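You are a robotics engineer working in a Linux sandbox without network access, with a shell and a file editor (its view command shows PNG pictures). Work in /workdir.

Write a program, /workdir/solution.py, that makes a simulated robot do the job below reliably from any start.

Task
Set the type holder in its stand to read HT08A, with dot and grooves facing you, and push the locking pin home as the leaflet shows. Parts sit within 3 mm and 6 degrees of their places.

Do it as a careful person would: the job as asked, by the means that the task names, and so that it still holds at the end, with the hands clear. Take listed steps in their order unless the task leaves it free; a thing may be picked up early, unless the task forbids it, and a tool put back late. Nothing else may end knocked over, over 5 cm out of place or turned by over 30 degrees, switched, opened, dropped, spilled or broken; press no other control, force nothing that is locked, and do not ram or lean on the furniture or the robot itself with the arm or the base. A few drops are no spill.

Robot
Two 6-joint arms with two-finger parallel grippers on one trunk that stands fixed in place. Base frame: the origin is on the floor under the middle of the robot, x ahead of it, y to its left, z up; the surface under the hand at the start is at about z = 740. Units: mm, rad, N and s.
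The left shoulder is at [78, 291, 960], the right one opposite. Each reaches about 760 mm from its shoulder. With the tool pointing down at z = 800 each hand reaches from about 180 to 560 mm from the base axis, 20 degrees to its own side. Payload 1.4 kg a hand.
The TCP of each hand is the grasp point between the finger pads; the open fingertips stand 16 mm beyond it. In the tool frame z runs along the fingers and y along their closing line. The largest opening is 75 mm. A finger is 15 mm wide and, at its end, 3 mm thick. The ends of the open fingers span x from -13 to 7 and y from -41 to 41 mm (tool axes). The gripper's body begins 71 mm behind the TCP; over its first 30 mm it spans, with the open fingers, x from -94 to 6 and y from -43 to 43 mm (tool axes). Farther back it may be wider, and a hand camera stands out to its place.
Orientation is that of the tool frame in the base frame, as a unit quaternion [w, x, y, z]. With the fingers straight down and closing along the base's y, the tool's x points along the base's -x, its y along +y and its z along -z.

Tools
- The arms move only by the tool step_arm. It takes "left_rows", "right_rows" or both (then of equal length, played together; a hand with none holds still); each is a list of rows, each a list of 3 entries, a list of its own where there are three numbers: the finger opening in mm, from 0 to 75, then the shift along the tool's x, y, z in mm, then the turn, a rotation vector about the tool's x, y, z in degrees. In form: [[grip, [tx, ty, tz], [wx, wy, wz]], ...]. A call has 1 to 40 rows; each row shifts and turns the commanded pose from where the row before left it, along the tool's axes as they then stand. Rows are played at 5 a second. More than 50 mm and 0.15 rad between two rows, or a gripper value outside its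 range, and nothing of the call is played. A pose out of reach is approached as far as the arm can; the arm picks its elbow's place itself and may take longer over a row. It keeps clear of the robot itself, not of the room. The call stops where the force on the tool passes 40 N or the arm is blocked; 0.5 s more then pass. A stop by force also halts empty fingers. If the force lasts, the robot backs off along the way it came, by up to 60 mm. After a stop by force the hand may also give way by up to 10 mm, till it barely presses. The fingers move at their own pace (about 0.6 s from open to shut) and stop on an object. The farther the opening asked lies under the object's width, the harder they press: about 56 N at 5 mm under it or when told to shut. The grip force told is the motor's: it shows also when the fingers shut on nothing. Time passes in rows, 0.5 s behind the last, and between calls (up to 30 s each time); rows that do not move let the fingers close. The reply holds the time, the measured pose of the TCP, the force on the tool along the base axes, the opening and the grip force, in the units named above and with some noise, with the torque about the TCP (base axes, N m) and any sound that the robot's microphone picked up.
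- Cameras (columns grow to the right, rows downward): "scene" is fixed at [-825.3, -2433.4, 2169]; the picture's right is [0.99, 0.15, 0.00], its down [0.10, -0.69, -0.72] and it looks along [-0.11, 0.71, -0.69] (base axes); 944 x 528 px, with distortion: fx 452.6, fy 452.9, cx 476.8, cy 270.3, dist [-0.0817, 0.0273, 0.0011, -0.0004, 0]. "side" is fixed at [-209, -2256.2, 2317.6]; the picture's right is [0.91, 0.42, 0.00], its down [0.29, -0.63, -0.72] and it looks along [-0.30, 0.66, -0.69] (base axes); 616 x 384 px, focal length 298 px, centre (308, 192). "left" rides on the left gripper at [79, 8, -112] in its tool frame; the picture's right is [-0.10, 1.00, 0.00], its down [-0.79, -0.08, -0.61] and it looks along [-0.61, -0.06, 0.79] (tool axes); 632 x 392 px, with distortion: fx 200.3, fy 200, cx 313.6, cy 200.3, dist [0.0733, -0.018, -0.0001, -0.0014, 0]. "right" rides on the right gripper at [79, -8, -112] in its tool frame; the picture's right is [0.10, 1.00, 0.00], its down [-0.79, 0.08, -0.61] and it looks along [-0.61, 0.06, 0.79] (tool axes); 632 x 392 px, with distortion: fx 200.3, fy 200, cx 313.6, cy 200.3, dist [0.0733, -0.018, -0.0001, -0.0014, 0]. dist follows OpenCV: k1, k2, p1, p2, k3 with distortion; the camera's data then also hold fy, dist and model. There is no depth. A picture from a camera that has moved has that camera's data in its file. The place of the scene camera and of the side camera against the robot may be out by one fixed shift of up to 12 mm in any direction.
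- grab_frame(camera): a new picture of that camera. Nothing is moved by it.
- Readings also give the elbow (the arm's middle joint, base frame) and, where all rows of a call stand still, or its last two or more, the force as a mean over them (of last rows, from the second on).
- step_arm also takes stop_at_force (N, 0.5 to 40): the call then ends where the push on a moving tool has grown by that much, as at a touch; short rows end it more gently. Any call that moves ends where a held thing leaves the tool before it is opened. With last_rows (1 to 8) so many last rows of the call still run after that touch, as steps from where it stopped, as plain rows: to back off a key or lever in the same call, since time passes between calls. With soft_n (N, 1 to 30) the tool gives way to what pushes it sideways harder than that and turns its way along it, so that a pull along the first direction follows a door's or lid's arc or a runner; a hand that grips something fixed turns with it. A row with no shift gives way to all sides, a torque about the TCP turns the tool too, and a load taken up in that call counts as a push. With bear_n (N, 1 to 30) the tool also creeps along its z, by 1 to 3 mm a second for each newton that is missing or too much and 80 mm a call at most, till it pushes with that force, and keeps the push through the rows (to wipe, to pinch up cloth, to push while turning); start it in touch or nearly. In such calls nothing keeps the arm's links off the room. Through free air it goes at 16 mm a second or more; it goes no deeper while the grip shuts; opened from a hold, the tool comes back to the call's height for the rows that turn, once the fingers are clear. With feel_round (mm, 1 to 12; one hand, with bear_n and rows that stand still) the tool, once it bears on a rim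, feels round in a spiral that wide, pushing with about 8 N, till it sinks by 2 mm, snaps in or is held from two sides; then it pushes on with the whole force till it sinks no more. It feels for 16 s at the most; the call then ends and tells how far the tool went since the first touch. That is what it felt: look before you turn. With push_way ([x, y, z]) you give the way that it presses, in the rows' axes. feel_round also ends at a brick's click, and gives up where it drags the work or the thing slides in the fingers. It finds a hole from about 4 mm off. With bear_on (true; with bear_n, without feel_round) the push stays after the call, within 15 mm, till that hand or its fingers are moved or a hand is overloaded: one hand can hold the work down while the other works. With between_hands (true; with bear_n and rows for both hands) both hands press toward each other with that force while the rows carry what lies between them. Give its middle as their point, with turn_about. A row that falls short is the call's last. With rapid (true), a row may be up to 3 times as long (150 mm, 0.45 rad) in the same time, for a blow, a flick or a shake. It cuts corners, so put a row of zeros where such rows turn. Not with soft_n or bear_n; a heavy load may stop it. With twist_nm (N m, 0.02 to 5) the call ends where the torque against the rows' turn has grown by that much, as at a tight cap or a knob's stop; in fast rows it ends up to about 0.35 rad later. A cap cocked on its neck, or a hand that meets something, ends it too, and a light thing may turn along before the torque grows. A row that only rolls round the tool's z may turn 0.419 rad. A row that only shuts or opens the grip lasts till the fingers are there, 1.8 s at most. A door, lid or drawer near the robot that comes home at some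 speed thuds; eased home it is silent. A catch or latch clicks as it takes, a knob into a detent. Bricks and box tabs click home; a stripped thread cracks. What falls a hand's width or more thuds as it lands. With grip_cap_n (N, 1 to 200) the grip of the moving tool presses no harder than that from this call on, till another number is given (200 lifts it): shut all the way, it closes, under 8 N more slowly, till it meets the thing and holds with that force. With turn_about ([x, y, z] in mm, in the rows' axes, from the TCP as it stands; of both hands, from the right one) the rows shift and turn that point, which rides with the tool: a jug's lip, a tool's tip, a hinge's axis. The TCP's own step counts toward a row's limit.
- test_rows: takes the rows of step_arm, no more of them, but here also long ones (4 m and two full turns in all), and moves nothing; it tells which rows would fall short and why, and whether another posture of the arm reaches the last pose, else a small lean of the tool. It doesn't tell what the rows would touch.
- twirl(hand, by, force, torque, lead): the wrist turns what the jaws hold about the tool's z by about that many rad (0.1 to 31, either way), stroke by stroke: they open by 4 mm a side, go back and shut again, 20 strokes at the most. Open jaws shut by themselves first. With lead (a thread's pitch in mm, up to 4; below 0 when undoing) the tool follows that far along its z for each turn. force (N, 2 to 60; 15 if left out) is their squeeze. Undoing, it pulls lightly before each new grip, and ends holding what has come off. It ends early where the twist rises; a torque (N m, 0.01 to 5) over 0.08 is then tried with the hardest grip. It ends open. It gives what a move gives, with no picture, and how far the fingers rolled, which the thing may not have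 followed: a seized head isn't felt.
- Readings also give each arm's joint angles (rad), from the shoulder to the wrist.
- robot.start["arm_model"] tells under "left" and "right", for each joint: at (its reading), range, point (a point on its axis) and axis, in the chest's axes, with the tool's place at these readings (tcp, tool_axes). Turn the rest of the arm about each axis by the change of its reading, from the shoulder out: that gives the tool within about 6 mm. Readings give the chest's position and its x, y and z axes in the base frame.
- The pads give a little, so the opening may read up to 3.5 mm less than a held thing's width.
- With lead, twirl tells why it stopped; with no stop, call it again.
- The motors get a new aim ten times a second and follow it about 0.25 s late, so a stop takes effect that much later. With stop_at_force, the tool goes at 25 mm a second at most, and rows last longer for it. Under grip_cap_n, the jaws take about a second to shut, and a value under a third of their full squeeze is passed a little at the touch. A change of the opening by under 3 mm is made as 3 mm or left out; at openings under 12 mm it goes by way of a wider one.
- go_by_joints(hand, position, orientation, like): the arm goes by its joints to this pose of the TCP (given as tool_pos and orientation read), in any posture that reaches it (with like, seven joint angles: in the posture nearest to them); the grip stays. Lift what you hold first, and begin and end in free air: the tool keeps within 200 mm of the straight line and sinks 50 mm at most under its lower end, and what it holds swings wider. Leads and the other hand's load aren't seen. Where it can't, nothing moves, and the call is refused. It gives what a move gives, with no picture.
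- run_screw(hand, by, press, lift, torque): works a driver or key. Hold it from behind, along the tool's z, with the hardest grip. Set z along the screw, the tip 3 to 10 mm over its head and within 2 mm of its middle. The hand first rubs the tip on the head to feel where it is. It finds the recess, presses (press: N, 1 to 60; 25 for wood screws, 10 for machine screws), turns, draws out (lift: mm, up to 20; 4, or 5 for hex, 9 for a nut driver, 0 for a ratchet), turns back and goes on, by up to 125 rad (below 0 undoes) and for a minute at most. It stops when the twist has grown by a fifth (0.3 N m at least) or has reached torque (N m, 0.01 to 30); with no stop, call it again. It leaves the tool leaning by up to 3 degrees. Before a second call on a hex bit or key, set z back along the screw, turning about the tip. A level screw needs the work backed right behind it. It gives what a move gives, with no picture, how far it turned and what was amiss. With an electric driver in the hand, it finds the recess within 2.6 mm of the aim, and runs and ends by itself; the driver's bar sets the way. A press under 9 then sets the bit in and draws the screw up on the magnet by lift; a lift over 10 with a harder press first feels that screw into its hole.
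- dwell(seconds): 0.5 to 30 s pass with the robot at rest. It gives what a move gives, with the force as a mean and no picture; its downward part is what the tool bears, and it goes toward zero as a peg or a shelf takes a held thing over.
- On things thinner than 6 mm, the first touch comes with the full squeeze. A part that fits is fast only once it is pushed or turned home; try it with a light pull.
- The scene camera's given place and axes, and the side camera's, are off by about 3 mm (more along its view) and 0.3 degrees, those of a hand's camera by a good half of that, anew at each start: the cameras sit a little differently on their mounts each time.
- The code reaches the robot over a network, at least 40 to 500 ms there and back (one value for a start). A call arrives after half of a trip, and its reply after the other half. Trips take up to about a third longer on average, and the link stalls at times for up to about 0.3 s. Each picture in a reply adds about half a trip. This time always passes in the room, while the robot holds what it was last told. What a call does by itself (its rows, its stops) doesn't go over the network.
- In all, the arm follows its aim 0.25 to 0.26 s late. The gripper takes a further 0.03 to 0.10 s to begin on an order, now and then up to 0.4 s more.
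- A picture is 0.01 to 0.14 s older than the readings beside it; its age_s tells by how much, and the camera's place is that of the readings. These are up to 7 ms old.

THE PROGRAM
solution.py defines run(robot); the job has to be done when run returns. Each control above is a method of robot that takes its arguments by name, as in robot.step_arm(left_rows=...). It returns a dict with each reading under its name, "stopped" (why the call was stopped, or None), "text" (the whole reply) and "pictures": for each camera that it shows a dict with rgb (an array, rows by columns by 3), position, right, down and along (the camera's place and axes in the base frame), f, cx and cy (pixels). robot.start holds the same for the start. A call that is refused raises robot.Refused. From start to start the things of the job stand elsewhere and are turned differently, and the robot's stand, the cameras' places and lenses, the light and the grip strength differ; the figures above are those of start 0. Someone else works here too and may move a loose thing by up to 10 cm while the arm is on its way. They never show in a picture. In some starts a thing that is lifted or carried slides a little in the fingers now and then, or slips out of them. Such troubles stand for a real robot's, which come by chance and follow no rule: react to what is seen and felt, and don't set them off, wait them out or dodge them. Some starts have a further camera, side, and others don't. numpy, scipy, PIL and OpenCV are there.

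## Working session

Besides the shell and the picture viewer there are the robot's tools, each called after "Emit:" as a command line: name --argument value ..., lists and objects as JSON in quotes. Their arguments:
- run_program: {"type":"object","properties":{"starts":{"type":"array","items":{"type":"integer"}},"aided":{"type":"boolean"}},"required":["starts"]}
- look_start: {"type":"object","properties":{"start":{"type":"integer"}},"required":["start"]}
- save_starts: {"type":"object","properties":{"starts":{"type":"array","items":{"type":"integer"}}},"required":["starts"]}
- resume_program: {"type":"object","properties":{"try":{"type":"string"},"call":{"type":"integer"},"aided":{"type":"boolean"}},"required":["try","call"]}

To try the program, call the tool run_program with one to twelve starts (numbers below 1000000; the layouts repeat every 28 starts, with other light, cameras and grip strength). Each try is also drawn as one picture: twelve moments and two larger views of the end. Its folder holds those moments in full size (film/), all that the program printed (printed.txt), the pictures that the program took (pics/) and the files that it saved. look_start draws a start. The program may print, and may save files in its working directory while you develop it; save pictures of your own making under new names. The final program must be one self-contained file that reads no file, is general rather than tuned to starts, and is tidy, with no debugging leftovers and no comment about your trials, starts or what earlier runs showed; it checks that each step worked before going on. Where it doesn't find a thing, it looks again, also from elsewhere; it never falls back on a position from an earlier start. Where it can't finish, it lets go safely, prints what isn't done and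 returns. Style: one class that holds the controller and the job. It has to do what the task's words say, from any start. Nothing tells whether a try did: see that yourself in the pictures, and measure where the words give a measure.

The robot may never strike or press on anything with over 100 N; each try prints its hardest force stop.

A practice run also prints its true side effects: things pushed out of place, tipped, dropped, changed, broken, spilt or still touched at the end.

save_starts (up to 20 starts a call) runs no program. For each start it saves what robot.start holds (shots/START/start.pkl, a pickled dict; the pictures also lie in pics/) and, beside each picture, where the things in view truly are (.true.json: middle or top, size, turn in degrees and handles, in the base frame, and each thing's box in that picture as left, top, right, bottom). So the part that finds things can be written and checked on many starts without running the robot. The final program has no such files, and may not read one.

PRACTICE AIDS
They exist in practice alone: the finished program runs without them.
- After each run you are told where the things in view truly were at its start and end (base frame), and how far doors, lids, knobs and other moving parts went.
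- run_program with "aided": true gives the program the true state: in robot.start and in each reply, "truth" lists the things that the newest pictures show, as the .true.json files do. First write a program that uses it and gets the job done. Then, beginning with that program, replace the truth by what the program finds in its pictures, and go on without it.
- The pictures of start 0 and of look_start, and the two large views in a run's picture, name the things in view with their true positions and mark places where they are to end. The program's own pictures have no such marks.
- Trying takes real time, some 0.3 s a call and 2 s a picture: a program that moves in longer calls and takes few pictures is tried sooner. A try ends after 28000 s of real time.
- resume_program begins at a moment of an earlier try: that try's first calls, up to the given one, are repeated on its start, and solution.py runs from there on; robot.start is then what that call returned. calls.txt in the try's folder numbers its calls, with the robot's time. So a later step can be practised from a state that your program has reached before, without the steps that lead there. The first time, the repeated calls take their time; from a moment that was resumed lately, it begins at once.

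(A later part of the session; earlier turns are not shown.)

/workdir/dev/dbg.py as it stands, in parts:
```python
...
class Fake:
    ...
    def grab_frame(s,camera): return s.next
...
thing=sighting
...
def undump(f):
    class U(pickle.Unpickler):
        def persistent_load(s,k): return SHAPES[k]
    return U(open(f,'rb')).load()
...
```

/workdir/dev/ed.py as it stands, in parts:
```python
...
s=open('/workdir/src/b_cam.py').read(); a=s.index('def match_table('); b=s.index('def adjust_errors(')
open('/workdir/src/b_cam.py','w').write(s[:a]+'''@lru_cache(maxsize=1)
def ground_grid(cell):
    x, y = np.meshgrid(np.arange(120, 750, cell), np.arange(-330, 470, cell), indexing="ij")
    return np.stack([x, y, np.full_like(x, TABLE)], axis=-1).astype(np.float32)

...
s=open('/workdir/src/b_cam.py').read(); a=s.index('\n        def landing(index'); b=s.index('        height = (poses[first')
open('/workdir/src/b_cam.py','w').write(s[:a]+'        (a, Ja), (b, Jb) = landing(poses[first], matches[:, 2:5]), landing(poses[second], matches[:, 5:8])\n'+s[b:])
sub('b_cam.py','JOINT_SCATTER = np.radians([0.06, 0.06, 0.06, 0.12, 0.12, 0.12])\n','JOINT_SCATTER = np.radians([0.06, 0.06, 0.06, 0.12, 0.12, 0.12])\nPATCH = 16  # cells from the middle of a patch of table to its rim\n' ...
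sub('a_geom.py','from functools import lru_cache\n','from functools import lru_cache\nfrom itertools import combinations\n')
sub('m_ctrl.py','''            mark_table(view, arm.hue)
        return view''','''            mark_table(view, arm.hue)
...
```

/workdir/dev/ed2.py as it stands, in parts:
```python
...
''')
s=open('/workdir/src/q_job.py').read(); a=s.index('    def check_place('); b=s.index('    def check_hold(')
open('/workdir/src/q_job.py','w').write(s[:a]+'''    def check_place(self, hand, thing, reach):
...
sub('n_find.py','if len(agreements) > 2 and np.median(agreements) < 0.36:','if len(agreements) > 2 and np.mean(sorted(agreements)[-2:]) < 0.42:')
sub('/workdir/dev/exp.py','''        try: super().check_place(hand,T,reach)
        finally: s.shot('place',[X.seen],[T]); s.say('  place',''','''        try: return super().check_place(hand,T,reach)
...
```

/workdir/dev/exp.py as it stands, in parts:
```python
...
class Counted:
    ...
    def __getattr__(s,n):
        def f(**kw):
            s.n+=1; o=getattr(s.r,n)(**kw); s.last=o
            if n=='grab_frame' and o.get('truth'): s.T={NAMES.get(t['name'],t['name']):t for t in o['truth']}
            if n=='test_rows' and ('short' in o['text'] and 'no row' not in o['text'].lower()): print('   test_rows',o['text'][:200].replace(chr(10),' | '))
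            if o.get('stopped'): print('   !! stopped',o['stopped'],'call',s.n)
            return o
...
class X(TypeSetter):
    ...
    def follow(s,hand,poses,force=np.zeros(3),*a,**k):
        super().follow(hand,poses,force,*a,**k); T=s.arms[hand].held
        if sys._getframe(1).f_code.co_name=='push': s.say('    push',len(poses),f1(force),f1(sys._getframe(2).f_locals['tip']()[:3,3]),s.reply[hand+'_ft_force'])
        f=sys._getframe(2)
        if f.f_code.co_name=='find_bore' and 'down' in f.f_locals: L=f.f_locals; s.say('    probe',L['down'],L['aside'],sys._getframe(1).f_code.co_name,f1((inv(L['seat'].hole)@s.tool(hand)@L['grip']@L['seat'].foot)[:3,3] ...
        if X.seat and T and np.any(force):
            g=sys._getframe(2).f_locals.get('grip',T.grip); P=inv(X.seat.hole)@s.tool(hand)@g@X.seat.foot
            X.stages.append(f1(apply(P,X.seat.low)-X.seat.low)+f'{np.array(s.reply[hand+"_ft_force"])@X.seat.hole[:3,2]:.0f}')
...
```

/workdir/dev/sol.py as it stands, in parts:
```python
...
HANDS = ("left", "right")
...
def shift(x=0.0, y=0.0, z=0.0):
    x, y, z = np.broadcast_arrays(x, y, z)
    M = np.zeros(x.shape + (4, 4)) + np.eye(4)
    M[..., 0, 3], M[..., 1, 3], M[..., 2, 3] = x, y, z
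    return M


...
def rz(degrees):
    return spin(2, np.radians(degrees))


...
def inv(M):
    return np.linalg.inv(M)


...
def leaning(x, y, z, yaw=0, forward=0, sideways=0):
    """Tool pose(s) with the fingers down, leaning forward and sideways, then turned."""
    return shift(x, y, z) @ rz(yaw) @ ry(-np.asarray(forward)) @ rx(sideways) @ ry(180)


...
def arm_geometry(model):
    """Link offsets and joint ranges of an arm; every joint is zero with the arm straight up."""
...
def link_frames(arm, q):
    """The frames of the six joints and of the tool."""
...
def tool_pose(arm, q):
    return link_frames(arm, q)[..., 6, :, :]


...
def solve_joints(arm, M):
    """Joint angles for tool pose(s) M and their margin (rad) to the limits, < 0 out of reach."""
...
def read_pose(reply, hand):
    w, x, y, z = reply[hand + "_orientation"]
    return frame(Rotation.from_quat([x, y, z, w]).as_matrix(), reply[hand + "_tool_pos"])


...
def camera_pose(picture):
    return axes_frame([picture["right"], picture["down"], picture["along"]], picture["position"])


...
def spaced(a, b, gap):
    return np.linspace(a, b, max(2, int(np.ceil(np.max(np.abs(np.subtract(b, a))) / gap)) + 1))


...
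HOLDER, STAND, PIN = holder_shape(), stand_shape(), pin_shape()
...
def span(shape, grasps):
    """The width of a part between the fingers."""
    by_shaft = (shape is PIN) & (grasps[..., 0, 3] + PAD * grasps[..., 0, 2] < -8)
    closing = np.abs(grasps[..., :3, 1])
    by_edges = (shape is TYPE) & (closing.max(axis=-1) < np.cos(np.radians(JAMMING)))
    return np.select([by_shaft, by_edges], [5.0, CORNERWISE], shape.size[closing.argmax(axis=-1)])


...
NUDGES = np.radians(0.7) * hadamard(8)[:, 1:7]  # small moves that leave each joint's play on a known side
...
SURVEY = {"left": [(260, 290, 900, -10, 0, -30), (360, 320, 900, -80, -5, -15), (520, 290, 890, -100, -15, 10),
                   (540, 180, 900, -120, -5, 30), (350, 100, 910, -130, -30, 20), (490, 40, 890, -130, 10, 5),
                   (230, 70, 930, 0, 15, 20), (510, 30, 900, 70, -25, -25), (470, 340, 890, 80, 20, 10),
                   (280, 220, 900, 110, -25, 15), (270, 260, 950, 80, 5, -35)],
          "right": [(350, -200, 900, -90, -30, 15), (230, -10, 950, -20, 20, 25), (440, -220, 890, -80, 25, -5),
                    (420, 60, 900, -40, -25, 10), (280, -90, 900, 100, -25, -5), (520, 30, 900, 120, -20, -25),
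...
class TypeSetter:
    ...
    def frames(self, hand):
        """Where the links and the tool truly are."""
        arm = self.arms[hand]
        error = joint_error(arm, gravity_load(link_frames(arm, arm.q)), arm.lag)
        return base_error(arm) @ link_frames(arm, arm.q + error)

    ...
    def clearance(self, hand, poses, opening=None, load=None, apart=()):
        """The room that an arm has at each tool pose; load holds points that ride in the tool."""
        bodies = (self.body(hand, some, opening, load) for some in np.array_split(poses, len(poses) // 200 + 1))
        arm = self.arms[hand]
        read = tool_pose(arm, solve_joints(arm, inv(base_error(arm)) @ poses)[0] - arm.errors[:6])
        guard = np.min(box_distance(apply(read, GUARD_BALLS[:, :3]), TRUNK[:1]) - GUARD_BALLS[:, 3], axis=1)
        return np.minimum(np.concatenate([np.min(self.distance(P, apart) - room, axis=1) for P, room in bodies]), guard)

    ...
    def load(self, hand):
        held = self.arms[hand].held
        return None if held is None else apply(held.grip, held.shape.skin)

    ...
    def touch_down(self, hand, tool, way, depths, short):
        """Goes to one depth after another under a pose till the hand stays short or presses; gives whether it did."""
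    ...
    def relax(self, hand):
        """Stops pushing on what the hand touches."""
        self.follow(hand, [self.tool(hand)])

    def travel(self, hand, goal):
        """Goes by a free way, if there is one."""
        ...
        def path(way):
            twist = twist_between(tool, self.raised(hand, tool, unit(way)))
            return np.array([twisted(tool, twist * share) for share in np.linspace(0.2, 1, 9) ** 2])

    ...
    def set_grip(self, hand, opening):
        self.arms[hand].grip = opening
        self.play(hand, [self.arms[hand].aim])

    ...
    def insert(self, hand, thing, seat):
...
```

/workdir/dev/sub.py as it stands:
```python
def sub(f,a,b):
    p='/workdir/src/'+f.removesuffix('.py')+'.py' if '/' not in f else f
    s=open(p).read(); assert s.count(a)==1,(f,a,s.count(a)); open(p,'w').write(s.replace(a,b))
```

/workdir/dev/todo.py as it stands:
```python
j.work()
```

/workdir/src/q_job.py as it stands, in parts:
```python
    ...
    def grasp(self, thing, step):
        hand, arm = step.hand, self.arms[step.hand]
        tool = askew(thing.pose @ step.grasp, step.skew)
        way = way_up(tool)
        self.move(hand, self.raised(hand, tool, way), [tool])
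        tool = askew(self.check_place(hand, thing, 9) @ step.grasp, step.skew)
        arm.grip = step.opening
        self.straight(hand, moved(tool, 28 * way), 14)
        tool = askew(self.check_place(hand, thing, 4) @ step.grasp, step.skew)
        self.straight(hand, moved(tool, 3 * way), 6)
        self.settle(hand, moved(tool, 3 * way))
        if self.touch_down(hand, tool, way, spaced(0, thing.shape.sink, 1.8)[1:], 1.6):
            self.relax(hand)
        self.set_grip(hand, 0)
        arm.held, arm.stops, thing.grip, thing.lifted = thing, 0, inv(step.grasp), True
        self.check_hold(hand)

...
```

View /workdir/pics/m.png

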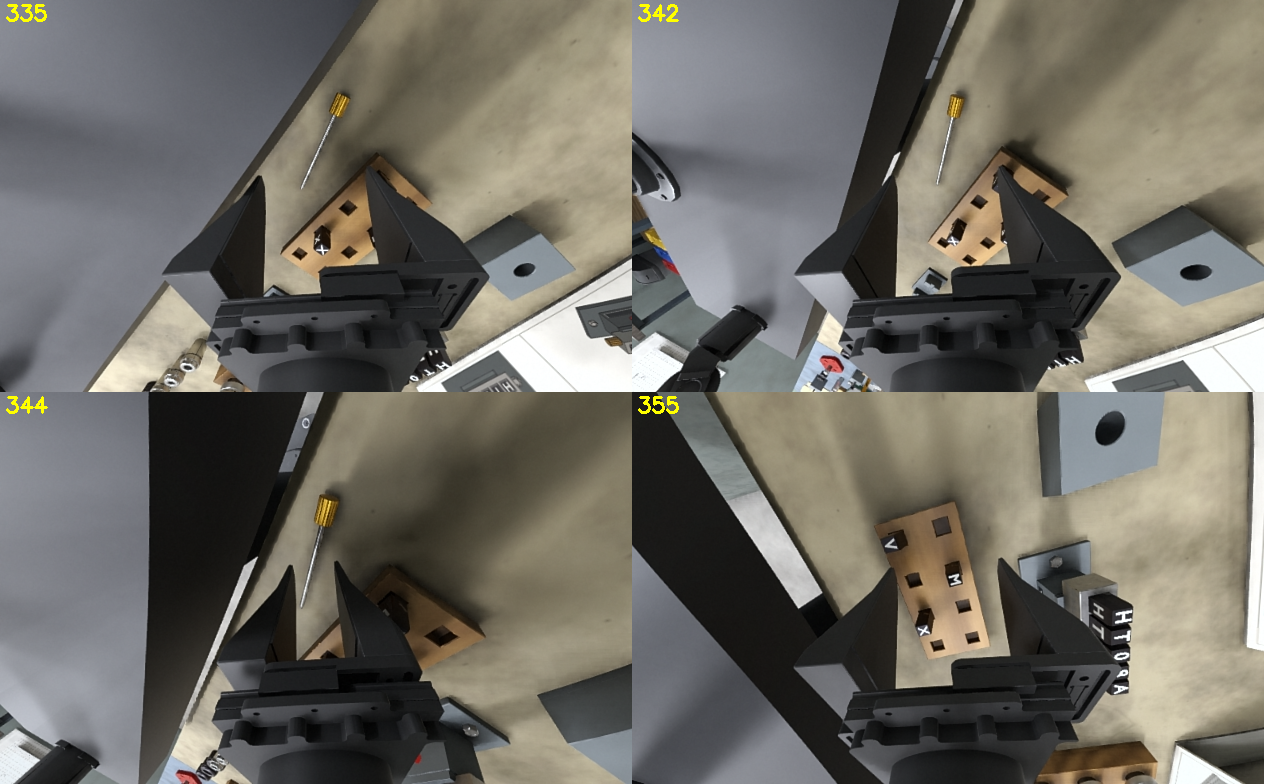

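```bash
cd /workdir && cp solution.py dev/final_v2.py && cat > solution.py <<'EOF'
import cv2, numpy as np
def run(robot):
    def tell(tag, r):
        print(tag, r.get('left_tool_pos'), r.get('left_orientation'), 'w', r.get('left_width'), 'F', r.get('left_ft_force'))
    def shot(tag):
        r = robot.grab_frame(camera='left')
        cv2.imwrite(f'dbg_{tag}.png', r['pictures']['left']['rgb'][..., ::-1])
        print('   ', tag, [(t['centre'] if 'centre' in t else t) for t in r.get('truth', []) if 'pin' in t['name'] and 'rest' not in t['name']],
              [(t.get('yaw'), t.get('tilt')) for t in r.get('truth', []) if t['name'] == 'locking pin'])
    tell('start', robot.start); shot('0')
    r = robot.step_arm(left_rows=[[0, [0, 0, 0], [0, 0, 0]]]); tell('shut', r); shot('1')
    r = robot.step_arm(left_rows=[[max(24, r['left_width'] + 9), [0, 0, 0], [0, 0, 0]]]); tell('open', r); shot('2')
    r = robot.dwell(seconds=1); shot('3')
EOF
```

```text
(no output)
```

Emit:
resume_program --try "117_start105" --call 349 --aided true

```text
start 105: the program ran to its end; ended at 798 s after 7 calls; force stops 0; side effects: none; picture: runs/118_start105/film.png
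truly, at the start (base frame, mm): type holder middle [469.0, 91.0, 773.0], turned -108.0 degrees; figure eight type middle [244.0, -30.0, 761.0], turned 129.0 degrees; letter a type middle [401.0, 105.0, 769.0], turned -122.0 degrees; letter h type middle [188.0, 67.0, 761.0], turned 175.0 degrees; figure zero type middle [317.0, 291.0, 761.0], turned 89.0 degrees; letter t type middle [476.0, 294.0, 761.0], turned -64.0 degrees; locking pin middle [198.0, 152.0, 745.0], turned 106.0 degrees; letter x type middle [267.0, 77.0, 767.0], turned -90.0 degrees; pin rest middle [300.0, -95.0, 752.0], turned -90.0 degrees; letter v type middle [267.0, 169.0, 767.0], turned -90.0 degrees; letter m type middle [313.0, 123.0, 767.0], turned -90.0 degrees; type block middle [290.0, 100.0, 748.0], turned -90.0 degrees; holder block middle [450.0, 200.0, 759.0], turned -90.0 degrees; medium collet middle [265.0, -265.0, 760.0], turned -90.0 degrees; chuck body middle [355.0, -268.0, 779.0], turned -90.0 degrees; chuck body middle [425.0, -268.0, 779.0], turned -90.0 degrees
truly, at the end (base frame, mm): type holder middle [420.0, 50.0, 784.0], turned -90.0 degrees; figure eight type middle [419.0, 33.0, 818.0], turned -91.0 degrees; letter a type middle [420.0, 16.0, 818.0], turned -91.0 degrees; letter h type middle [420.0, 84.0, 818.0], turned -91.0 degrees; figure zero type middle [420.0, 49.0, 818.0], turned -90.0 degrees; letter t type middle [419.0, 67.0, 818.0], turned -91.0 degrees; locking pin middle [172.0, 141.0, 745.0], turned 124.0 degrees; letter v type middle [267.0, 169.0, 767.0], turned -90.0 degrees; type block middle [290.0, 100.0, 748.0], turned -90.0 degrees; letter m type middle [313.0, 123.0, 767.0], turned -90.0 degrees; large collet middle [265.0, -395.0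, 760.0], turned -90.0 degrees; small collet middle [265.0, -330.0, 760.0], turned -90.0 degrees; chuck body middle [355.0, -268.0, 779.0], turned -90.0 degrees; medium collet middle [265.0, -265.0, 760.0], turned -90.0 degrees; chuck body middle [425.0, -268.0, 779.0], turned -90.0 degrees; knurled nut middle [270.0, -475.0, 752.0], turned -90.0 degrees
start [200.5, 146.1, 759.6] [-0.088, 0.502, 0.855, -0.098] w 29.6 F [1.2, -2.6, -2.3]
    0 [[198.0, 152.0, 745.0]] [(106.0, 15)]
shut [199.4, 146.2, 760.2] [-0.091, 0.503, 0.854, -0.1] w 0.0 F [-0.9, 0.6, -0.3]
    1 [[172.0, 141.0, 745.0]] [(124.0, 85)]
open [199.8, 145.7, 760.2] [-0.09, 0.503, 0.854, -0.099] w 23.9 F [-1.2, 0.5, 0.4]
    2 [[172.0, 141.0, 745.0]] [(124.0, 82)]
    3 [[172.0, 141.0, 745.0]] [(124.0, 82)]
```

```bash
cd /workdir && cp dev/final_v2.py solution.py && python3 - <<'EOF'
import cv2, numpy as np
ims=[cv2.resize(cv2.imread(f'runs/118_start105/dbg_{k}.png')[100:300,200:430],None,fx=2.2,fy=2.2,interpolation=cv2.INTER_CUBIC) for k in (0,1)]
cv2.imwrite('pics/m.png',np.hstack(ims))
EOF
```

```text
(no output)
```

View /workdir/pics/m.png

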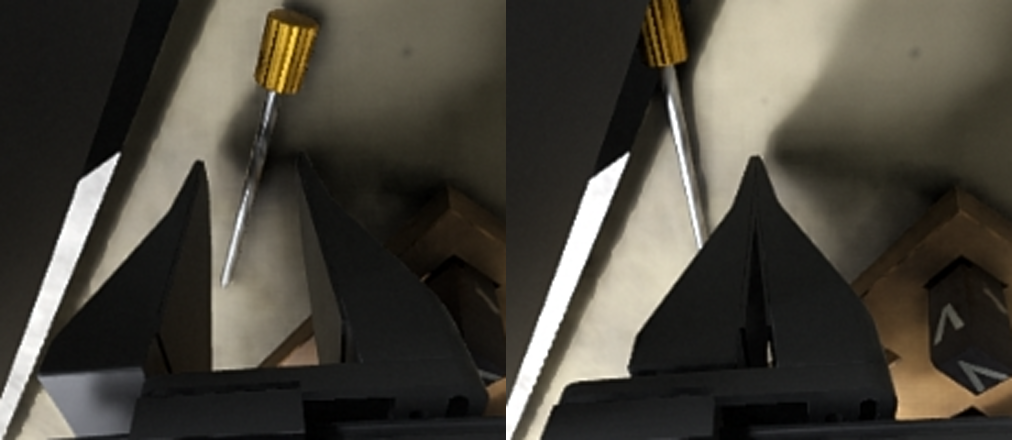

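```bash
cd /workdir && sed -n '576,588p' runs/117_start105/calls.txt | tr '\n' ';'; cat > solution.py <<'EOF'
import cv2, numpy as np
def run(robot):
    r = robot.start
    print({k: v for k, v in r.items() if k not in ('pictures', 'truth', 'text', 'arm_model') and ('left' in k or k in ('stopped', 'right_tool_pos'))})
    for c in ('left', 'right'):
        cv2.imwrite(f'dbg_{c}.png', robot.grab_frame(camera=c)['pictures'][c]['rgb'][..., ::-1])
EOF
```

```text
576 1316.4 s step_arm;577 1316.8 s grab_frame;578 1324.8 s step_arm;579 1326.1 s step_arm;580 1326.5 s grab_frame;581 1333.7 s step_arm;582 1336.8 s step_arm;583 1337.9 s go_by_joints;584 1341.2 s step_arm;585 1345.1 s step_arm;586 1346.3 s step_arm;587 1346.7 s grab_frame;588 1351.2 s step_arm;
```

Emit:
resume_program --try "117_start105" --call 582

```text
start 105: the program ran to its end; ended at 1338 s after 2 calls; force stops 0; side effects: type pin on the floor; picture: runs/119_start105/film.png
truly, at the start (base frame, mm): type holder middle [469.0, 91.0, 773.0], turned -108.0 degrees; figure eight type middle [244.0, -30.0, 761.0], turned 129.0 degrees; letter a type middle [401.0, 105.0, 769.0], turned -122.0 degrees; letter h type middle [188.0, 67.0, 761.0], turned 175.0 degrees; figure zero type middle [317.0, 291.0, 761.0], turned 89.0 degrees; letter t type middle [476.0, 294.0, 761.0], turned -64.0 degrees; locking pin middle [198.0, 152.0, 745.0], turned 106.0 degrees; letter x type middle [267.0, 77.0, 767.0], turned -90.0 degrees; pin rest middle [300.0, -95.0, 752.0], turned -90.0 degrees; letter v type middle [267.0, 169.0, 767.0], turned -90.0 degrees; letter m type middle [313.0, 123.0, 767.0], turned -90.0 degrees; type block middle [290.0, 100.0, 748.0], turned -90.0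 degrees; holder block middle [450.0, 200.0, 759.0], turned -90.0 degrees; medium collet middle [265.0, -265.0, 760.0], turned -90.0 degrees; chuck body middle [355.0, -268.0, 779.0], turned -90.0 degrees; chuck body middle [425.0, -268.0, 779.0], turned -90.0 degrees
truly, at the end (base frame, mm): type holder middle [420.0, 50.0, 784.0], turned -90.0 degrees; figure eight type middle [419.0, 33.0, 818.0], turned -91.0 degrees; letter a type middle [420.0, 16.0, 818.0], turned -91.0 degrees; letter h type middle [420.0, 84.0, 818.0], turned -91.0 degrees; figure zero type middle [420.0, 49.0, 818.0], turned -90.0 degrees; letter t type middle [419.0, 67.0, 818.0], turned -91.0 degrees; letter v type middle [267.0, 169.0, 767.0], turned -90.0 degrees; large collet middle [265.0, -395.0, 760.0], turned -90.0 degrees; small collet middle [265.0, -330.0, 760.0], turned -90.0 degrees; chuck body middle [355.0, -268.0, 779.0], turned -90.0 degrees; medium collet middle [265.0, -265.0, 760.0], turned -90.0 degrees; chuck body middle [425.0, -268.0, 779.0], turned -90.0 degrees; letter m type middle [313.0, 123.0, 767.0], turned -90.0 degrees; knurled nut middle [270.0, -475.0, 752.0], turned -90.0 degrees; chuck block middle [425.0, -268.0, 755.0], turned -90.0 degrees; holder block middle [450.0, 200.0, 759.0], turned -90.0 degrees
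{'stopped': 'stopped in row 12 (left hand): the arm was blocked (forearm on something outside); the commanded pose is now the measured one', 'left_tool_pos': [265.6, 302.2, 896.6], 'left_orientation': [-0.097, -0.255, 0.945, -0.183], 'left_ft_force': [1.6, -1.1, -0.7], 'left_mean force': [0.52, -1.81, 2.77], 'left_torque': [-0.04, 0.0, 0.03], 'left_width': 74.8, 'left_grasp_force': 0.2, 'left_joint angles': [-0.328, 0.164, 0.0, 2.108, 1.098, 1.216, 0.159], 'left_elbow': [120.1, 320.0, 1219.9], 'right_tool_pos': [322.1, -370.6, 949.8], "left joints allow a turn about the tool's z of": [2.269, -1.92], 'the left forearm leant on something, up to 15 N': '', 'stopped in row 12 (left hand)': 'the arm was blocked (forearm on something outside); the commanded pose is now the measured one'}
```

```bash
cd /workdir && cp dev/final_v2.py solution.py && python3 - <<'EOF'
import sys,pickle; sys.path.insert(0,'dev')
from sol import *
import cv2
np.set_printoptions(precision=1,suppress=True,linewidth=160)
st=pickle.load(open('shots/0/start.pkl','rb'))
arm=arm_geometry(st['arm_model']['left'])
M=read_pose({'left_tool_pos':[265.6,302.2,896.6],'left_orientation':[-0.097,-0.255,0.945,-0.183]},'left')
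q=solve_joints(arm,M)[0]; print(np.degrees(q)); F=link_frames(arm,q); print(F[:,:3,3])
print('goal',leaning(*SURVEY['left'][0])@rz(-50))
ims=[cv2.imread(f'runs/119_start105/dbg_{k}.png') for k in ('left','right')]
cv2.imwrite('pics/m.png',np.hstack(ims))
EOF
ls runs/119_start105/film
```

```text
[ 18.7   9.4 106.9  76.7  20.2  -9.1]
[[  60.   300.   960. ]
 [  78.9  306.4  960. ]
 [ 119.8  320.3 1220.5]
 [ 333.8  392.9 1108.5]
 [ 318.   387.5 1036.4]
 [ 318.   387.5 1036.4]
 [ 265.6  302.2  896.6]]
goal [[ -0.7  -0.7  -0.1 260. ]
 [ -0.5   0.7  -0.5 290. ]
 [  0.4  -0.3  -0.9 900. ]
 [  0.    0.    0.    1. ]]
00_789s.png
01_831s.png
02_876s.png
03_923s.png
04_979s.png
05_1031s.png
06_1031s.png
07_1086s.png
08_1143s.png
09_1211s.png
10_1275s.png
11_1338s.png
```

View /workdir/pics/m.png

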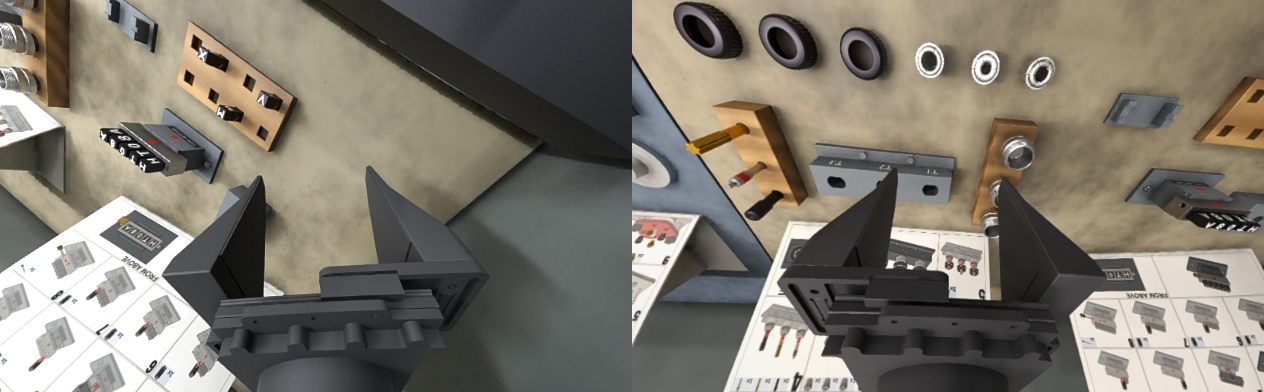

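```bash
cd /workdir && cat > solution.py <<'EOF'
import cv2, numpy as np
def run(robot):
    def tell(tag, r):
        t = robot.grab_frame(camera='left').get('truth', [])
        print(tag, r.get('left_tool_pos'), 'w', r.get('left_width'), 'F', r.get('left_ft_force'), [(x['centre'], x['yaw']) for x in t if x['name'] == 'locking pin'])
    Z = [0, 0, 0]
    tell('start', robot.start)
    tell('narrow', robot.step_arm(left_rows=[[12, Z, Z]]))
    tell('down', robot.step_arm(left_rows=[[12, [0, 0, 2], Z], [12, Z, Z], [12, Z, Z]]))
    tell('down', robot.step_arm(left_rows=[[12, [0, 0, 1.8], Z], [12, Z, Z], [12, Z, Z]]))
    tell('shut', robot.step_arm(left_rows=[[0, Z, Z]]))
    tell('up', robot.step_arm(left_rows=[[0, [0, 0, -8], Z]] * 3))
EOF
python3 - <<'EOF'
import sys,pickle,glob; sys.path.insert(0,'/workdir/dev')
from exp import *
import __main__
F=sorted(glob.glob('/workdir/dev/ck/run/77_*.pkl'),key=lambda f:float(f.split('_')[-1][:-4])); print([f.split('_')[-1][:-4] for f in F])
j=undump(F[-1]); print('wall',j.room.wall,'front',j.room.front)
for turn in (0,-18,26,-34,42,-50,58):
    print(turn,[ j.clearance(h,np.array([leaning(*p)@rz(turn) for p in SURVEY[h]]),75).round().astype(int).tolist() for h in HANDS])
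j.room=None; j.things=[]
for turn in (0,20,-20):
    print(turn,[ j.clearance(h,np.array([leaning(*p)@rz(turn) for p in SURVEY[h]]),75).round().astype(int).tolist() for h in HANDS])
EOF
```

```text
['107.9', '175.1', '248.3', '324.9', '397.8', '482.4', '560.5', '629.2', '677.9']
wall 428.0 front 160.0
0 [[-3, 0, 41, 57, 73, 65, 85, 64, 6, 25, 26], [52, 85, 49, 61, 57, 62, 56, 65, 30]]
-18 [[-13, 2, 41, 53, 96, 65, 86, 63, 3, 24, 15], [47, 86, 50, 57, 50, 60, 47, 69, 24]]
26 [[-15, 0, 43, 55, 76, 59, 74, 56, -5, 27, 5], [52, 82, 49, 73, 80, 81, 49, 69, 17]]
-34 [[-29, 12, 41, 50, 107, 65, 80, 60, -5, 30, 0], [41, 86, 51, 30, 54, 63, 37, 65, 12]]
42 [[-27, 3, 34, 59, 77, 63, 68, 58, -1, 24, -7], [48, 78, 49, 69, 88, 86, 40, 67, 0]]
-50 [[-42, 30, 27, 50, 90, 67, 72, 89, -4, 34, -7], [40, 94, 53, 30, 51, 95, 31, 66, -4]]
58 [[-32, 14, 32, 55, 77, 59, 64, 68, 11, 27, -23], [43, 76, 51, 65, 94, 81, 37, 65, -2]]
0 [[23, 40, 32, 31, 44, 36, 66, 34, 32, 39, 26], [39, 84, 35, 42, 45, 34, 36, 52, 30]]
20 [[27, 40, 36, 33, 49, 34, 64, 30, 28, 45, 12], [46, 81, 36, 48, 40, 31, 28, 52, 25]]
-20 [[22, 41, 29, 31, 42, 38, 70, 37, 37, 35, 12], [34, 85, 30, 37, 46, 39, 34, 52, 23]]
```

Emit:
resume_program --try "117_start105" --call 349 --aided true

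```text
start 105: the program ran to its end; ended at 801 s after 11 calls; force stops 0; side effects: type pin is still touched; picture: runs/120_start105/film.png
truly, at the start (base frame, mm): type holder middle [469.0, 91.0, 773.0], turned -108.0 degrees; figure eight type middle [244.0, -30.0, 761.0], turned 129.0 degrees; letter a type middle [401.0, 105.0, 769.0], turned -122.0 degrees; letter h type middle [188.0, 67.0, 761.0], turned 175.0 degrees; figure zero type middle [317.0, 291.0, 761.0], turned 89.0 degrees; letter t type middle [476.0, 294.0, 761.0], turned -64.0 degrees; locking pin middle [198.0, 152.0, 745.0], turned 106.0 degrees; letter x type middle [267.0, 77.0, 767.0], turned -90.0 degrees; pin rest middle [300.0, -95.0, 752.0], turned -90.0 degrees; letter v type middle [267.0, 169.0, 767.0], turned -90.0 degrees; letter m type middle [313.0, 123.0, 767.0], turned -90.0 degrees; type block middle [290.0, 100.0, 748.0], turned -90.0 degrees; holder block middle [450.0, 200.0, 759.0], turned -90.0 degrees; medium collet middle [265.0, -265.0, 760.0], turned -90.0 degrees; chuck body middle [355.0, -268.0, 779.0], turned -90.0 degrees; chuck body middle [425.0, -268.0, 779.0], turned -90.0 degrees
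truly, at the end (base frame, mm): type holder middle [420.0, 50.0, 784.0], turned -90.0 degrees; figure eight type middle [419.0, 33.0, 818.0], turned -91.0 degrees; letter a type middle [420.0, 16.0, 818.0], turned -91.0 degrees; letter h type middle [420.0, 84.0, 818.0], turned -91.0 degrees; figure zero type middle [420.0, 49.0, 818.0], turned -90.0 degrees; letter t type middle [419.0, 67.0, 818.0], turned -91.0 degrees; locking pin middle [203.0, 151.0, 766.0], turned 125.0 degrees; letter v type middle [267.0, 169.0, 767.0], turned -90.0 degrees; type block middle [290.0, 100.0, 748.0], turned -90.0 degrees; letter m type middle [313.0, 123.0, 767.0], turned -90.0 degrees; large collet middle [265.0, -395.0, 760.0], turned -90.0 degrees; small collet middle [265.0, -330.0, 760.0], turned -90.0 degrees; chuck body middle [355.0, -268.0, 779.0], turned -90.0 degrees; medium collet middle [265.0, -265.0, 760.0], turned -90.0 degrees; chuck body middle [425.0, -268.0, 779.0], turned -90.0 degrees; knurled nut middle [270.0, -475.0, 752.0], turned -90.0 degrees
start [200.5, 146.1, 759.6] w 29.6 F [1.2, -2.6, -2.3] [([198.0, 152.0, 745.0], 106.0)]
narrow [200.7, 145.8, 759.7] w 11.5 F [-1.2, 0.7, -1.5] [([198.0, 152.0, 745.0], 106.0)]
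down [199.4, 146.3, 759.3] w 11.5 F [-0.3, -0.7, 1.2] [([198.0, 152.0, 745.0], 106.0)]
down [198.7, 146.7, 758.2] w 11.5 F [-0.3, -0.3, 2.0] [([197.0, 152.0, 745.0], 105.0)]
shut [196.8, 147.1, 758.2] w 3.4 F [2.6, -1.3, 2.6] [([197.0, 152.0, 745.0], 125.0)]
up [204.7, 146.1, 778.7] w 3.4 F [-0.7, -0.8, -2.6] [([203.0, 151.0, 766.0], 125.0)]
```

```bash
cd /workdir && python3 - <<'EOF'
import sys; sys.path.insert(0,'dev')
from sub import sub
sub('src/q_job.py','''        if self.touch_down(hand, tool, way, spaced(0, thing.shape.sink, 1.8)[1:], 1.6):
            self.relax(hand)
        self.set_grip(hand, 0)
''','''        for opening in (span(PIN, step.grasp) + 7, 0) if thing.shape is PIN else (0,):
            if self.touch_down(hand, tool, way, spaced(0, thing.shape.sink, 1.8)[1:], 1.6):
                self.relax(hand)
            self.set_grip(hand, opening)
''')
EOF
grep -n "def survey" -A 13 src/*.py | head -20; grep -n "def grasp(" -A 3 src/q_job.py; cat dev/sub.py; cat E
```

```text
src/n_find.py:56:    def survey(self, turn=0):
src/n_find.py-57-        """Pictures of the whole table from both hands."""
src/n_find.py-58-        views = []
src/n_find.py-59-        for hand in HANDS[::-1]:
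src/n_find.py-60-            self.park(other_hand(hand))
src/n_find.py-61-            for k, place in enumerate(SURVEY[hand]):
src/n_find.py-62-                pose = leaning(*place) @ rz(turn)
src/n_find.py-63-                q, margin = solve_joints(self.arms[hand], pose)
src/n_find.py-64-                if margin > 0.03 and self.travel(hand, pose):
src/n_find.py-65-                    self.follow(hand, [tool_pose(self.arms[hand], q + NUDGES[k % 8])], hold=1)
src/n_find.py-66-                    views.append(self.look(hand))
src/n_find.py-67-        return views
src/n_find.py-68-
src/n_find.py-69-    def calibrate(self, views):
17:    def grasp(self, thing, step):
18-        hand, arm = step.hand, self.arms[step.hand]
19-        tool = askew(thing.pose @ step.grasp, step.skew)
20-        way = way_up(tool)
def sub(f,a,b):
    p='/workdir/src/'+f.removesuffix('.py')+'.py' if '/' not in f else f
    s=open(p).read(); assert s.count(a)==1,(f,a,s.count(a)); open(p,'w').write(s.replace(a,b))
#!/bin/bash
# troubles of the newest runs at these starts
for s in "$@"; do d=$(ls -d runs/*_start$s | tail -1); echo "$s: $(grep -v "!! stopped" $d/prints.txt | sed -E "s/stopped in row [0-9]+ \([a-z]+ hand\): //" | cut -c1-70 | sort | uniq -c | sed -E 's/^ +//' | tr '\n' ';') $(grep -c EXC $d/log.txt) exc"; done
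```

```bash
cd /workdir && python3 - <<'EOF'
import sys; sys.path.insert(0,'dev')
from sub import sub
sub('src/q_job.py','''        for opening in (span(PIN, step.grasp) + 7, 0) if thing.shape is PIN else (0,):
            if self.touch_down(hand, tool, way, spaced(0, thing.shape.sink, 1.8)[1:], 1.6):
                self.relax(hand)
            self.set_grip(hand, opening)
''','''        landed = self.touch_down(hand, tool, way, spaced(0, thing.shape.sink, 1.8)[1:], 1.6)
        if landed and thing.shape is PIN:  # a leaning hand lands on one fingertip, and gets lower when nearly shut
            self.relax(hand)
            self.set_grip(hand, span(PIN, step.grasp) + 7)
            landed = self.touch_down(hand, tool, way, [PIN.sink], 1.6)
        if landed:
            self.relax(hand)
        self.set_grip(hand, 0)
''')
sub('src/n_find.py','''                pose = leaning(*place) @ rz(turn)
                q, margin = solve_joints(self.arms[hand], pose)
                if margin > 0.03 and self.travel(hand, pose):
                    self.follow(hand, [tool_pose(self.arms[hand], q + NUDGES[k % 8])], hold=1)
''','''                poses = shift(y=(0, -25, -50)) @ leaning(*place) @ rz(turn)  # farther and farther from the wall
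                q, margins = solve_joints(self.arms[hand], poses)
                free = (margins > 0.03) & (self.clearance(hand, poses) > 5)
                if free.any() and self.travel(hand, poses[free.argmax()]):
                    self.follow(hand, [tool_pose(self.arms[hand], q[free.argmax()] + NUDGES[k % 8])], hold=1)
''')
sub('dev/exp.py',"""            if o.get('stopped'): print(""","""            for l in o.get('text','').split(chr(10)):
                if 'leant' in l or 'touch' in l or 'bump' in l or 'struck' in l: print('   LEAN',s.n,l[:150]); print('   LEAN',s.n,l[:150],file=LOG,flush=True)
            if o.get('stopped'): print(""")
EOF
python3 dev/build.py; cp dev/loader.py solution.py; cat solution.py; awk 'length>120' src/*.py
```

```text
import sys
sys.path.insert(0,'/workdir/dev')
from exp import run
```

Emit:
run_program --starts '[105,133]' --aided false

```text
start 105: the program ran to its end; ended at 1340 s after 575 calls; force stops 0; side effects: none; picture: runs/121_start105/film.png
truly, at the start (base frame, mm): type holder middle [469.0, 91.0, 773.0], turned -108.0 degrees; figure eight type middle [244.0, -30.0, 761.0], turned 129.0 degrees; letter a type middle [401.0, 105.0, 769.0], turned -122.0 degrees; letter h type middle [188.0, 67.0, 761.0], turned 175.0 degrees; figure zero type middle [317.0, 291.0, 761.0], turned 89.0 degrees; letter t type middle [476.0, 294.0, 761.0], turned -64.0 degrees; locking pin middle [198.0, 152.0, 745.0], turned 106.0 degrees; letter x type middle [267.0, 77.0, 767.0], turned -90.0 degrees; pin rest middle [300.0, -95.0, 752.0], turned -90.0 degrees; letter v type middle [267.0, 169.0, 767.0], turned -90.0 degrees; letter m type middle [313.0, 123.0, 767.0], turned -90.0 degrees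; type block middle [290.0, 100.0, 748.0], turned -90.0 degrees; holder block middle [450.0, 200.0, 759.0], turned -90.0 degrees; medium collet middle [265.0, -265.0, 760.0], turned -90.0 degrees; chuck body middle [355.0, -268.0, 779.0], turned -90.0 degrees; chuck body middle [425.0, -268.0, 779.0], turned -90.0 degrees
truly, at the end (base frame, mm): type holder middle [420.0, 51.0, 784.0], turned -90.0 degrees; figure eight type middle [420.0, 34.0, 818.0], turned -89.0 degrees; letter a type middle [421.0, 16.0, 818.0], turned -90.0 degrees; letter h type middle [420.0, 85.0, 818.0], turned -90.0 degrees; figure zero type middle [420.0, 50.0, 818.0], turned -90.0 degrees; letter t type middle [420.0, 68.0, 818.0], turned -90.0 degrees; locking pin middle [413.0, 39.0, 805.0], turned -90.0 degrees; large collet middle [265.0, -395.0, 760.0], turned -90.0 degrees; small collet middle [265.0, -330.0, 760.0], turned -90.0 degrees; chuck body middle [355.0, -268.0, 779.0], turned -90.0 degrees; medium collet middle [265.0, -265.0, 760.0], turned -90.0 degrees; chuck body middle [425.0, -268.0, 779.0], turned -90.0 degrees; knurled nut middle [270.0, -475.0, 752.0], turned -90.0 degrees; chuck block middle [425.0, -268.0, 755.0], turned -90.0 degrees; chuck body middle [495.0, -268.0, 779.0], turned -90.0 degrees; holder block middle [450.0, 200.0, 759.0], turned -90.0 degrees

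start 133: the program ran to its end; ended at 1901 s after 816 calls; force stops 0; side effects: none; picture: runs/121_start133/film.png
truly, at the start (base frame, mm): type holder middle [469.0, 91.0, 773.0], turned -108.0 degrees; figure eight type middle [244.0, -30.0, 761.0], turned 129.0 degrees; letter a type middle [401.0, 105.0, 769.0], turned -122.0 degrees; letter h type middle [188.0, 67.0, 761.0], turned 175.0 degrees; figure zero type middle [317.0, 291.0, 761.0], turned 89.0 degrees; letter t type middle [476.0, 294.0, 761.0], turned -64.0 degrees; locking pin middle [198.0, 152.0, 745.0], turned 106.0 degrees; letter x type middle [267.0, 77.0, 767.0], turned -90.0 degrees; letter v type middle [267.0, 169.0, 767.0], turned -90.0 degrees; letter m type middle [313.0, 123.0, 767.0], turned -90.0 degrees; pin rest middle [300.0, -95.0, 752.0], turned -90.0 degrees; type block middle [290.0, 100.0, 748.0], turned -90.0 degrees; holder block middle [450.0, 200.0, 759.0], turned -90.0 degrees; medium collet middle [265.0, -265.0, 760.0], turned -90.0 degrees; chuck body middle [355.0, -268.0, 779.0], turned -90.0 degrees; chuck body middle [425.0, -268.0, 779.0], turned -90.0 degrees
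truly, at the end (base frame, mm): type holder middle [420.0, 51.0, 784.0], turned -90.0 degrees; figure eight type middle [420.0, 33.0, 818.0], turned -90.0 degrees; letter a type middle [420.0, 17.0, 818.0], turned -89.0 degrees; letter h type middle [420.0, 85.0, 818.0], turned -89.0 degrees; figure zero type middle [420.0, 51.0, 818.0], turned -90.0 degrees; letter t type middle [420.0, 68.0, 818.0], turned -89.0 degrees; locking pin middle [412.0, 39.0, 805.0], turned -90.0 degrees; large collet middle [265.0, -395.0, 760.0], turned -90.0 degrees; chuck body middle [355.0, -268.0, 779.0], turned -90.0 degrees; small collet middle [265.0, -330.0, 760.0], turned -90.0 degrees; medium collet middle [265.0, -265.0, 760.0], turned -90.0 degrees; chuck body middle [425.0, -268.0, 779.0], turned -90.0 degrees; knurled nut middle [270.0, -475.0, 752.0], turned -90.0 degrees; chuck block middle [425.0, -268.0, 755.0], turned -90.0 degrees; letter v type middle [266.0, 169.0, 767.0], turned -90.0 degrees; chuck body middle [495.0, -268.0, 779.0], turned -90.0 degrees
```

```bash
cd /workdir && ./E 105 133 | cut -c1-700; grep -E "LEAN|PLAY" runs/121_start*/log.txt | cut -c1-330; echo; grep -E "plan|!!|find|CK pin" runs/121_start133/log.txt | sed -E 's/ x\[[^]]*\] z\[[^]]*\]//' | cut -c1-125
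```

```text
105: 1 The holder reads HT08A and is locked.;1 the left arm stopped short: out of reach;1 the left arm stopped short: the held thing left the tool; the commande;1 the pin is not in the grip;1 the pin is not where it was;1 the right arm stopped short: the held thing left the tool; the command;1 the type 0 is not in the grip; 0 exc
133: 1    LEAN 610 the left forearm leant on something, up to 4 N;1    LEAN 615 the left forearm leant on something, up to 11 N;1    LEAN 616 the left forearm leant on something, up to 11 N;1 The holder reads HT08A and is locked.;1 the left arm stopped short: out of reach;1 the left arm stopped short: the held thing left the tool; the commande;1 the pin is not in the grip;1 the pin isn't home;4 the right arm stopped short: the held thing left the tool; the command;2 the type 8 is not in the grip;2 the type A is not in the grip;1 the type A is not where it was; 0 exc
runs/121_start105/log.txt:[225 t513] PLAY [313.7  290.56 871.8 ] [-176.98   12.96  -97.87] stopped in row 7 (left hand): the held thing left the tool; the commanded pose is now the measured one [] [431.71]
runs/121_start105/log.txt:[368 t863] PLAY [187.32 191.69 837.7 ] [ 179.73  -20.84 -159.48] None ["left hand out of reach, approached as far as the arm can: row 11 (row 11: the arm would meet the robot's body; short by 16.0 mm and 0.0 rad)"] [380.15]
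runs/121_start105/log.txt:[473 t1116] PLAY [ 404.65 -122.86  817.2 ] [-179.14   31.89  -91.13] stopped in row 6 (right hand): the held thing left the tool; the commanded pose is now the measured one [] [145.78]
runs/121_start133/log.txt:[240 t528] PLAY [279.14 -21.18 874.05] [177.07  -1.07 128.07] stopped in row 8 (right hand): the held thing left the tool; the commanded pose is now the measured one [] [186.74]
runs/121_start133/log.txt:[299 t687] PLAY [ 414.76 -100.65  848.52] [174.93  39.8  129.76] stopped in row 9 (right hand): the held thing left the tool; the commanded pose is now the measured one [] [76.08]
runs/121_start133/log.txt:[426 t1015] PLAY [532.41 -16.02 849.22] [-178.38   32.62  -90.6 ] stopped in row 7 (right hand): the held thing left the tool; the commanded pose is now the measured one [] [100.98]
runs/121_start133/log.txt:[483 t1156] PLAY [ 505.54 -112.79  878.02] [162.62  60.78  71.15] stopped in row 11 (left hand): the held thing left the tool; the commanded pose is now the measured one [] [97.9]
runs/121_start133/log.txt:   LEAN 610 the left forearm leant on something, up to 4 N
runs/121_start133/log.txt:   LEAN 615 the left forearm leant on something, up to 11 N
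runs/121_start133/log.txt:   LEAN 616 the left forearm leant on something, up to 11 N
runs/121_start133/log.txt:[658 t1564] PLAY [186.17 192.51 786.7 ] [ 179.79  -15.06 -169.62] None ["left hand out of reach, approached as far as the arm can: row 1 (row 1: the arm would meet the robot's body; short by 9.0 mm and 0.0 rad)"] [374.98]
runs/121_start133/log.txt:[707 t1679] PLAY [ 489.48 -112.86  851.13] [ 179.63   30.62 -134.39] stopped in row 6 (right hand): the held thing left the tool; the commanded pose is now the measured one [] [330.57]

[62 t118] plan A right c14.4 o30 [-0. -3.  0.] rest [ 420.  -120.   761.5] [  0.   0. 180.]
[67 t157] !! the type A is not where it was
[70 t163] plan holder left c4.7 o43 [-15.    0.  -13.5] low [-0.0 -9.0 -0.0]
[109 t245] plan H left c7.0 o30 [-3.  0. 15.] low [7.0 7.0 0.0]
[151 t330] plan T left c4.4 o30 [3. 0. 6.] low [7.0 -7.0 0.0]
[193 t416] plan 0 left c4.4 o30 [ 3.  0. 11.] low [7.0 -7.0 0.0]
[230 t498] plan 8 right c8.5 o30 [ 3. -0. 11.] low [7.0 -7.0 0.0]
[240 t528] !! the right arm stopped short: stopped in row 8 (right hand): the held thing left the tool; the commanded pose is
[244 t535]   !! renew True [0.0 0.1 0.1 0.0 -0.0 0.0]
[256 t559]   find 8 False unread 1
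[258 t576]   find 8 [271.39 -10.84 746.54] [ 90.06   0.03 106.78] unread 0
[258 t576] plan 8 right c41.1 o30 [  0.   3. -18.] rest [ 420. -120.  747.] [  90.    0. -135.]
[285 t644] plan 8 right c30.9 o30 [ 0.  3. 18.] rest [ 480.  -160.   761.5] [ 0.  0. 45.]
[299 t687] !! the right arm stopped short: stopped in row 9 (right hand): the held thing left the tool; the commanded pose is
[304 t698]   !! renew True [0.1 0.1 0.1 0.0 -0.0 -0.0]
[316 t723]   find 8 [ 404.68 -103.22  746.34] [  90.07    0.08 -125.82] unread 1
[316 t723] plan 8 right c31.2 o30 [ 0.  3. 18.] rest [ 480.  -160.   761.5] [ 0.  0. 45.]
[337 t795] plan 8 right c14.2 o30 [-3.  0.  0.] rest [ 400.  -100.   761.5] [  0.   0. -45.]
[361 t849] plan 8 left c5.0 o30 [ 3.  0. 15.] low [7.0 -7.0 0.0]
[415 t960]   find A [384.67 129.1  746.65] [89.97  0.1  95.16] unread 1
[415 t960] plan A right c45.5 o22 [  0.   3. -18.] rest [520.   0. 747.] [ 90.   0. 180.]
[426 t1015] !! the right arm stopped short: stopped in row 7 (right hand): the held thing left the tool; the commanded pose i
[430 t1022]   !! renew True [-0.8 -0.2 -0.7 -0.2 0.2 0.1]
[443 t1048]   find A [337.26 168.32 746.91] [-90.3   -0.03 -34.39] unread 1
[443 t1048] plan A left c37.9 o30 [-0. -3. 11.] rest [320. 300. 747.] [-90.   0. -90.]
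[472 t1126] plan A left c22.8 o30 [-0. -3. 18.] rest [ 500.  -100.   761.5] [  0.   0. 180.]
[483 t1156] !! the left arm stopped short: stopped in row 11 (left hand): the held thing left the tool; the commanded pose is
[488 t1168]   !! renew True [-0.1 0.3 -0.3 -0.0 -0.0 -0.1]
[500 t1193]   find A False unread 2
[506 t1220]   find A False unread 1
[512 t1238]   find A False unread 0
[568 t1351]   find A [335.21 241.14 746.21] [ 89.79   0.01 -57.68] unread 0
[568 t1351] plan A left c38.7 o30 [0. 3. 0.] rest [320. 300. 747.] [ 90.   0. -45.]
[590 t1417] plan A left c24.7 o30 [ 0.  3. 18.] rest [260.  320.  761.5] [   0.    0. -135.]
[619 t1476] plan A left c7.9 o30 [ 0.  0. 18.] low [7.0 -7.0 0.0]
[655 t1553] == CK pin
[655 t1553] plan pin left c44.1 o26 [ 9.  -3.   6.5] rest [288.47 291.53 747.66] [  0.   -2.9 -45. ]
[658 t1564] !! the left arm stopped short: out of reach
[661 t1570] == CK pin
[661 t1570] plan pin left c34.7 o27 SKEW[16.  1.  3.] [-32.    -1.71   4.7 ] rest [ 491.53 -108.47  747.66] [   0.    -2.9 -1
[662 t1570]   !! renew False [0.0 0.0 0.0 0.0 0.0 0.0]
[664 t1592]   !! renew True [-2.6 0.4 -1.0 0.2 0.4 -0.2]
[693 t1645] == CK pin
[693 t1645] plan pin right c9.0 o30 [12. -0.  2.] low [0.0 0.0 0.0]
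[707 t1679] !! the right arm stopped short: stopped in row 6 (right hand): the held thing left the tool; the commanded pose i
[710 t1684] == CK pin
[711 t1685]   !! renew True [0.1 0.1 0.7 0.1 -0.1 0.1]
[723 t1717]   find pin [ 492.47 -109.34  747.  ] [   0.17   -2.73 -133.27] unread 0
[723 t1717] == CK pin
[723 t1717] plan pin right c11.3 o30 [12.   -1.37  3.76] low [0.0 0.0 0.0]
[788 t1850] !! the pin isn't home
[788 t1850] == CK pin
[788 t1850] plan pin right c9.3 o30 [12.    1.37  3.76] low [0.0 0.0 0.0]
```

```bash
cd /workdir && awk '/\[590 /,/\[619 /' runs/121_start133/log.txt | cut -c1-190; cat > /tmp/q.py <<'EOF'
import sys,pickle,glob,json,re; sys.path.insert(0,'/workdir/dev')
from exp import *
F=glob.glob('/workdir/dev/ck/run/133_*.pkl'); f=min(F,key=lambda f:abs(float(f.split('_')[-1][:-4])-1400))
j=undump(f); print(f,'wall',j.room.wall); arm=j.arms['left']; print(np.degrees(arm.errors[:6]), arm.errors[24:27])
d='/workdir/runs/121_start133/'
P=sorted(glob.glob(d+'pics/*t.json'),key=lambda f:int(re.findall(r'(\d+)_[a-z]+\.json',f)[0]))
G=[int(l.split()[0]) for l in open(d+'calls.txt') if 'grab' in l]; M={g:P[i+len(P)-len(G)] for i,g in enumerate(G)}
print([g for g in G if 590<g<625])
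for g in G:
    if 598<g<620 and 'left' in M[g]:
        q=solve_joints(arm,camera_pose(json.load(open(M[g])))@inv(arm.mount))[0]; arm.q=q; Fr=j.frames('left')
        print(g,np.degrees(q)); print(Fr[2:,:3,3]); print('clear',j.clearance('left',Fr[6][None],14))
print(arm.links)
EOF
python3 /tmp/q.py
```

```text
[590 t1417] == CK A
[590 t1417] plan A left c24.7 o30 [ 0.  3. 18.] x[-0.  -0.6  0.8] z[-0.  -0.8 -0.6] rest [260.  320.  761.5] [   0.    0. -135.]
[592 t1429]   place [-0.4 0.0 -0.0 -0.1 -0.1 -0.1] a0.72 n90 [-1.3 -1.4 -0.3 -0.0 -0.0 -1.3]
[594 t1432]   place [-1.7 2.4 0.1 -0.2 -0.2 0.4] a0.71 n90 [0.5 2.0 -0.4 -0.3 -0.0 0.1]
[601 t1442]   down False -0.9 [-6.5, -1.9, 12.8]
[608 t1459]   grip w13.1 a0.67 anch 0.00 0.00 slip [-1.0 -0.2 -1.9 -0.0 0.6 -0.4] corr [1.6 -0.0 0.6 0.1 0.0 0.0]
   LEAN 610 the left forearm leant on something, up to 4 N
   LEAN 615 the left forearm leant on something, up to 11 N
[615 t1470]   down True 2.1 [0.3, -0.2, 3.0]
   LEAN 616 the left forearm leant on something, up to 11 N
[619 t1476] == CK A
/workdir/dev/ck/run/133_1416.6.pkl wall 428.0
[ 0.94  0.19  0.17  3.07  2.71 -3.75] [ 0.36  2.6  -4.7 ]
[592, 594, 606, 608, 621, 623]
606 [-18.35  50.45  89.05  84.36 -22.44  23.08]
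[[ 272.26  234.78 1125.18]
 [ 429.79  188.2   933.69]
 [ 378.93  204.61  882.55]
 [ 378.93  204.61  882.55]
 [ 267.73  312.96  808.47]]
clear [22.38]
[[ 60.   300.   960.  ]
 [ 20.04   0.     0.  ]
 [  0.     0.   264.03]
 [  0.     0.   252.29]
 [  0.     0.    73.97]
 [  0.     0.     0.  ]
 [ 44.04   0.04 166.3 ]]
```

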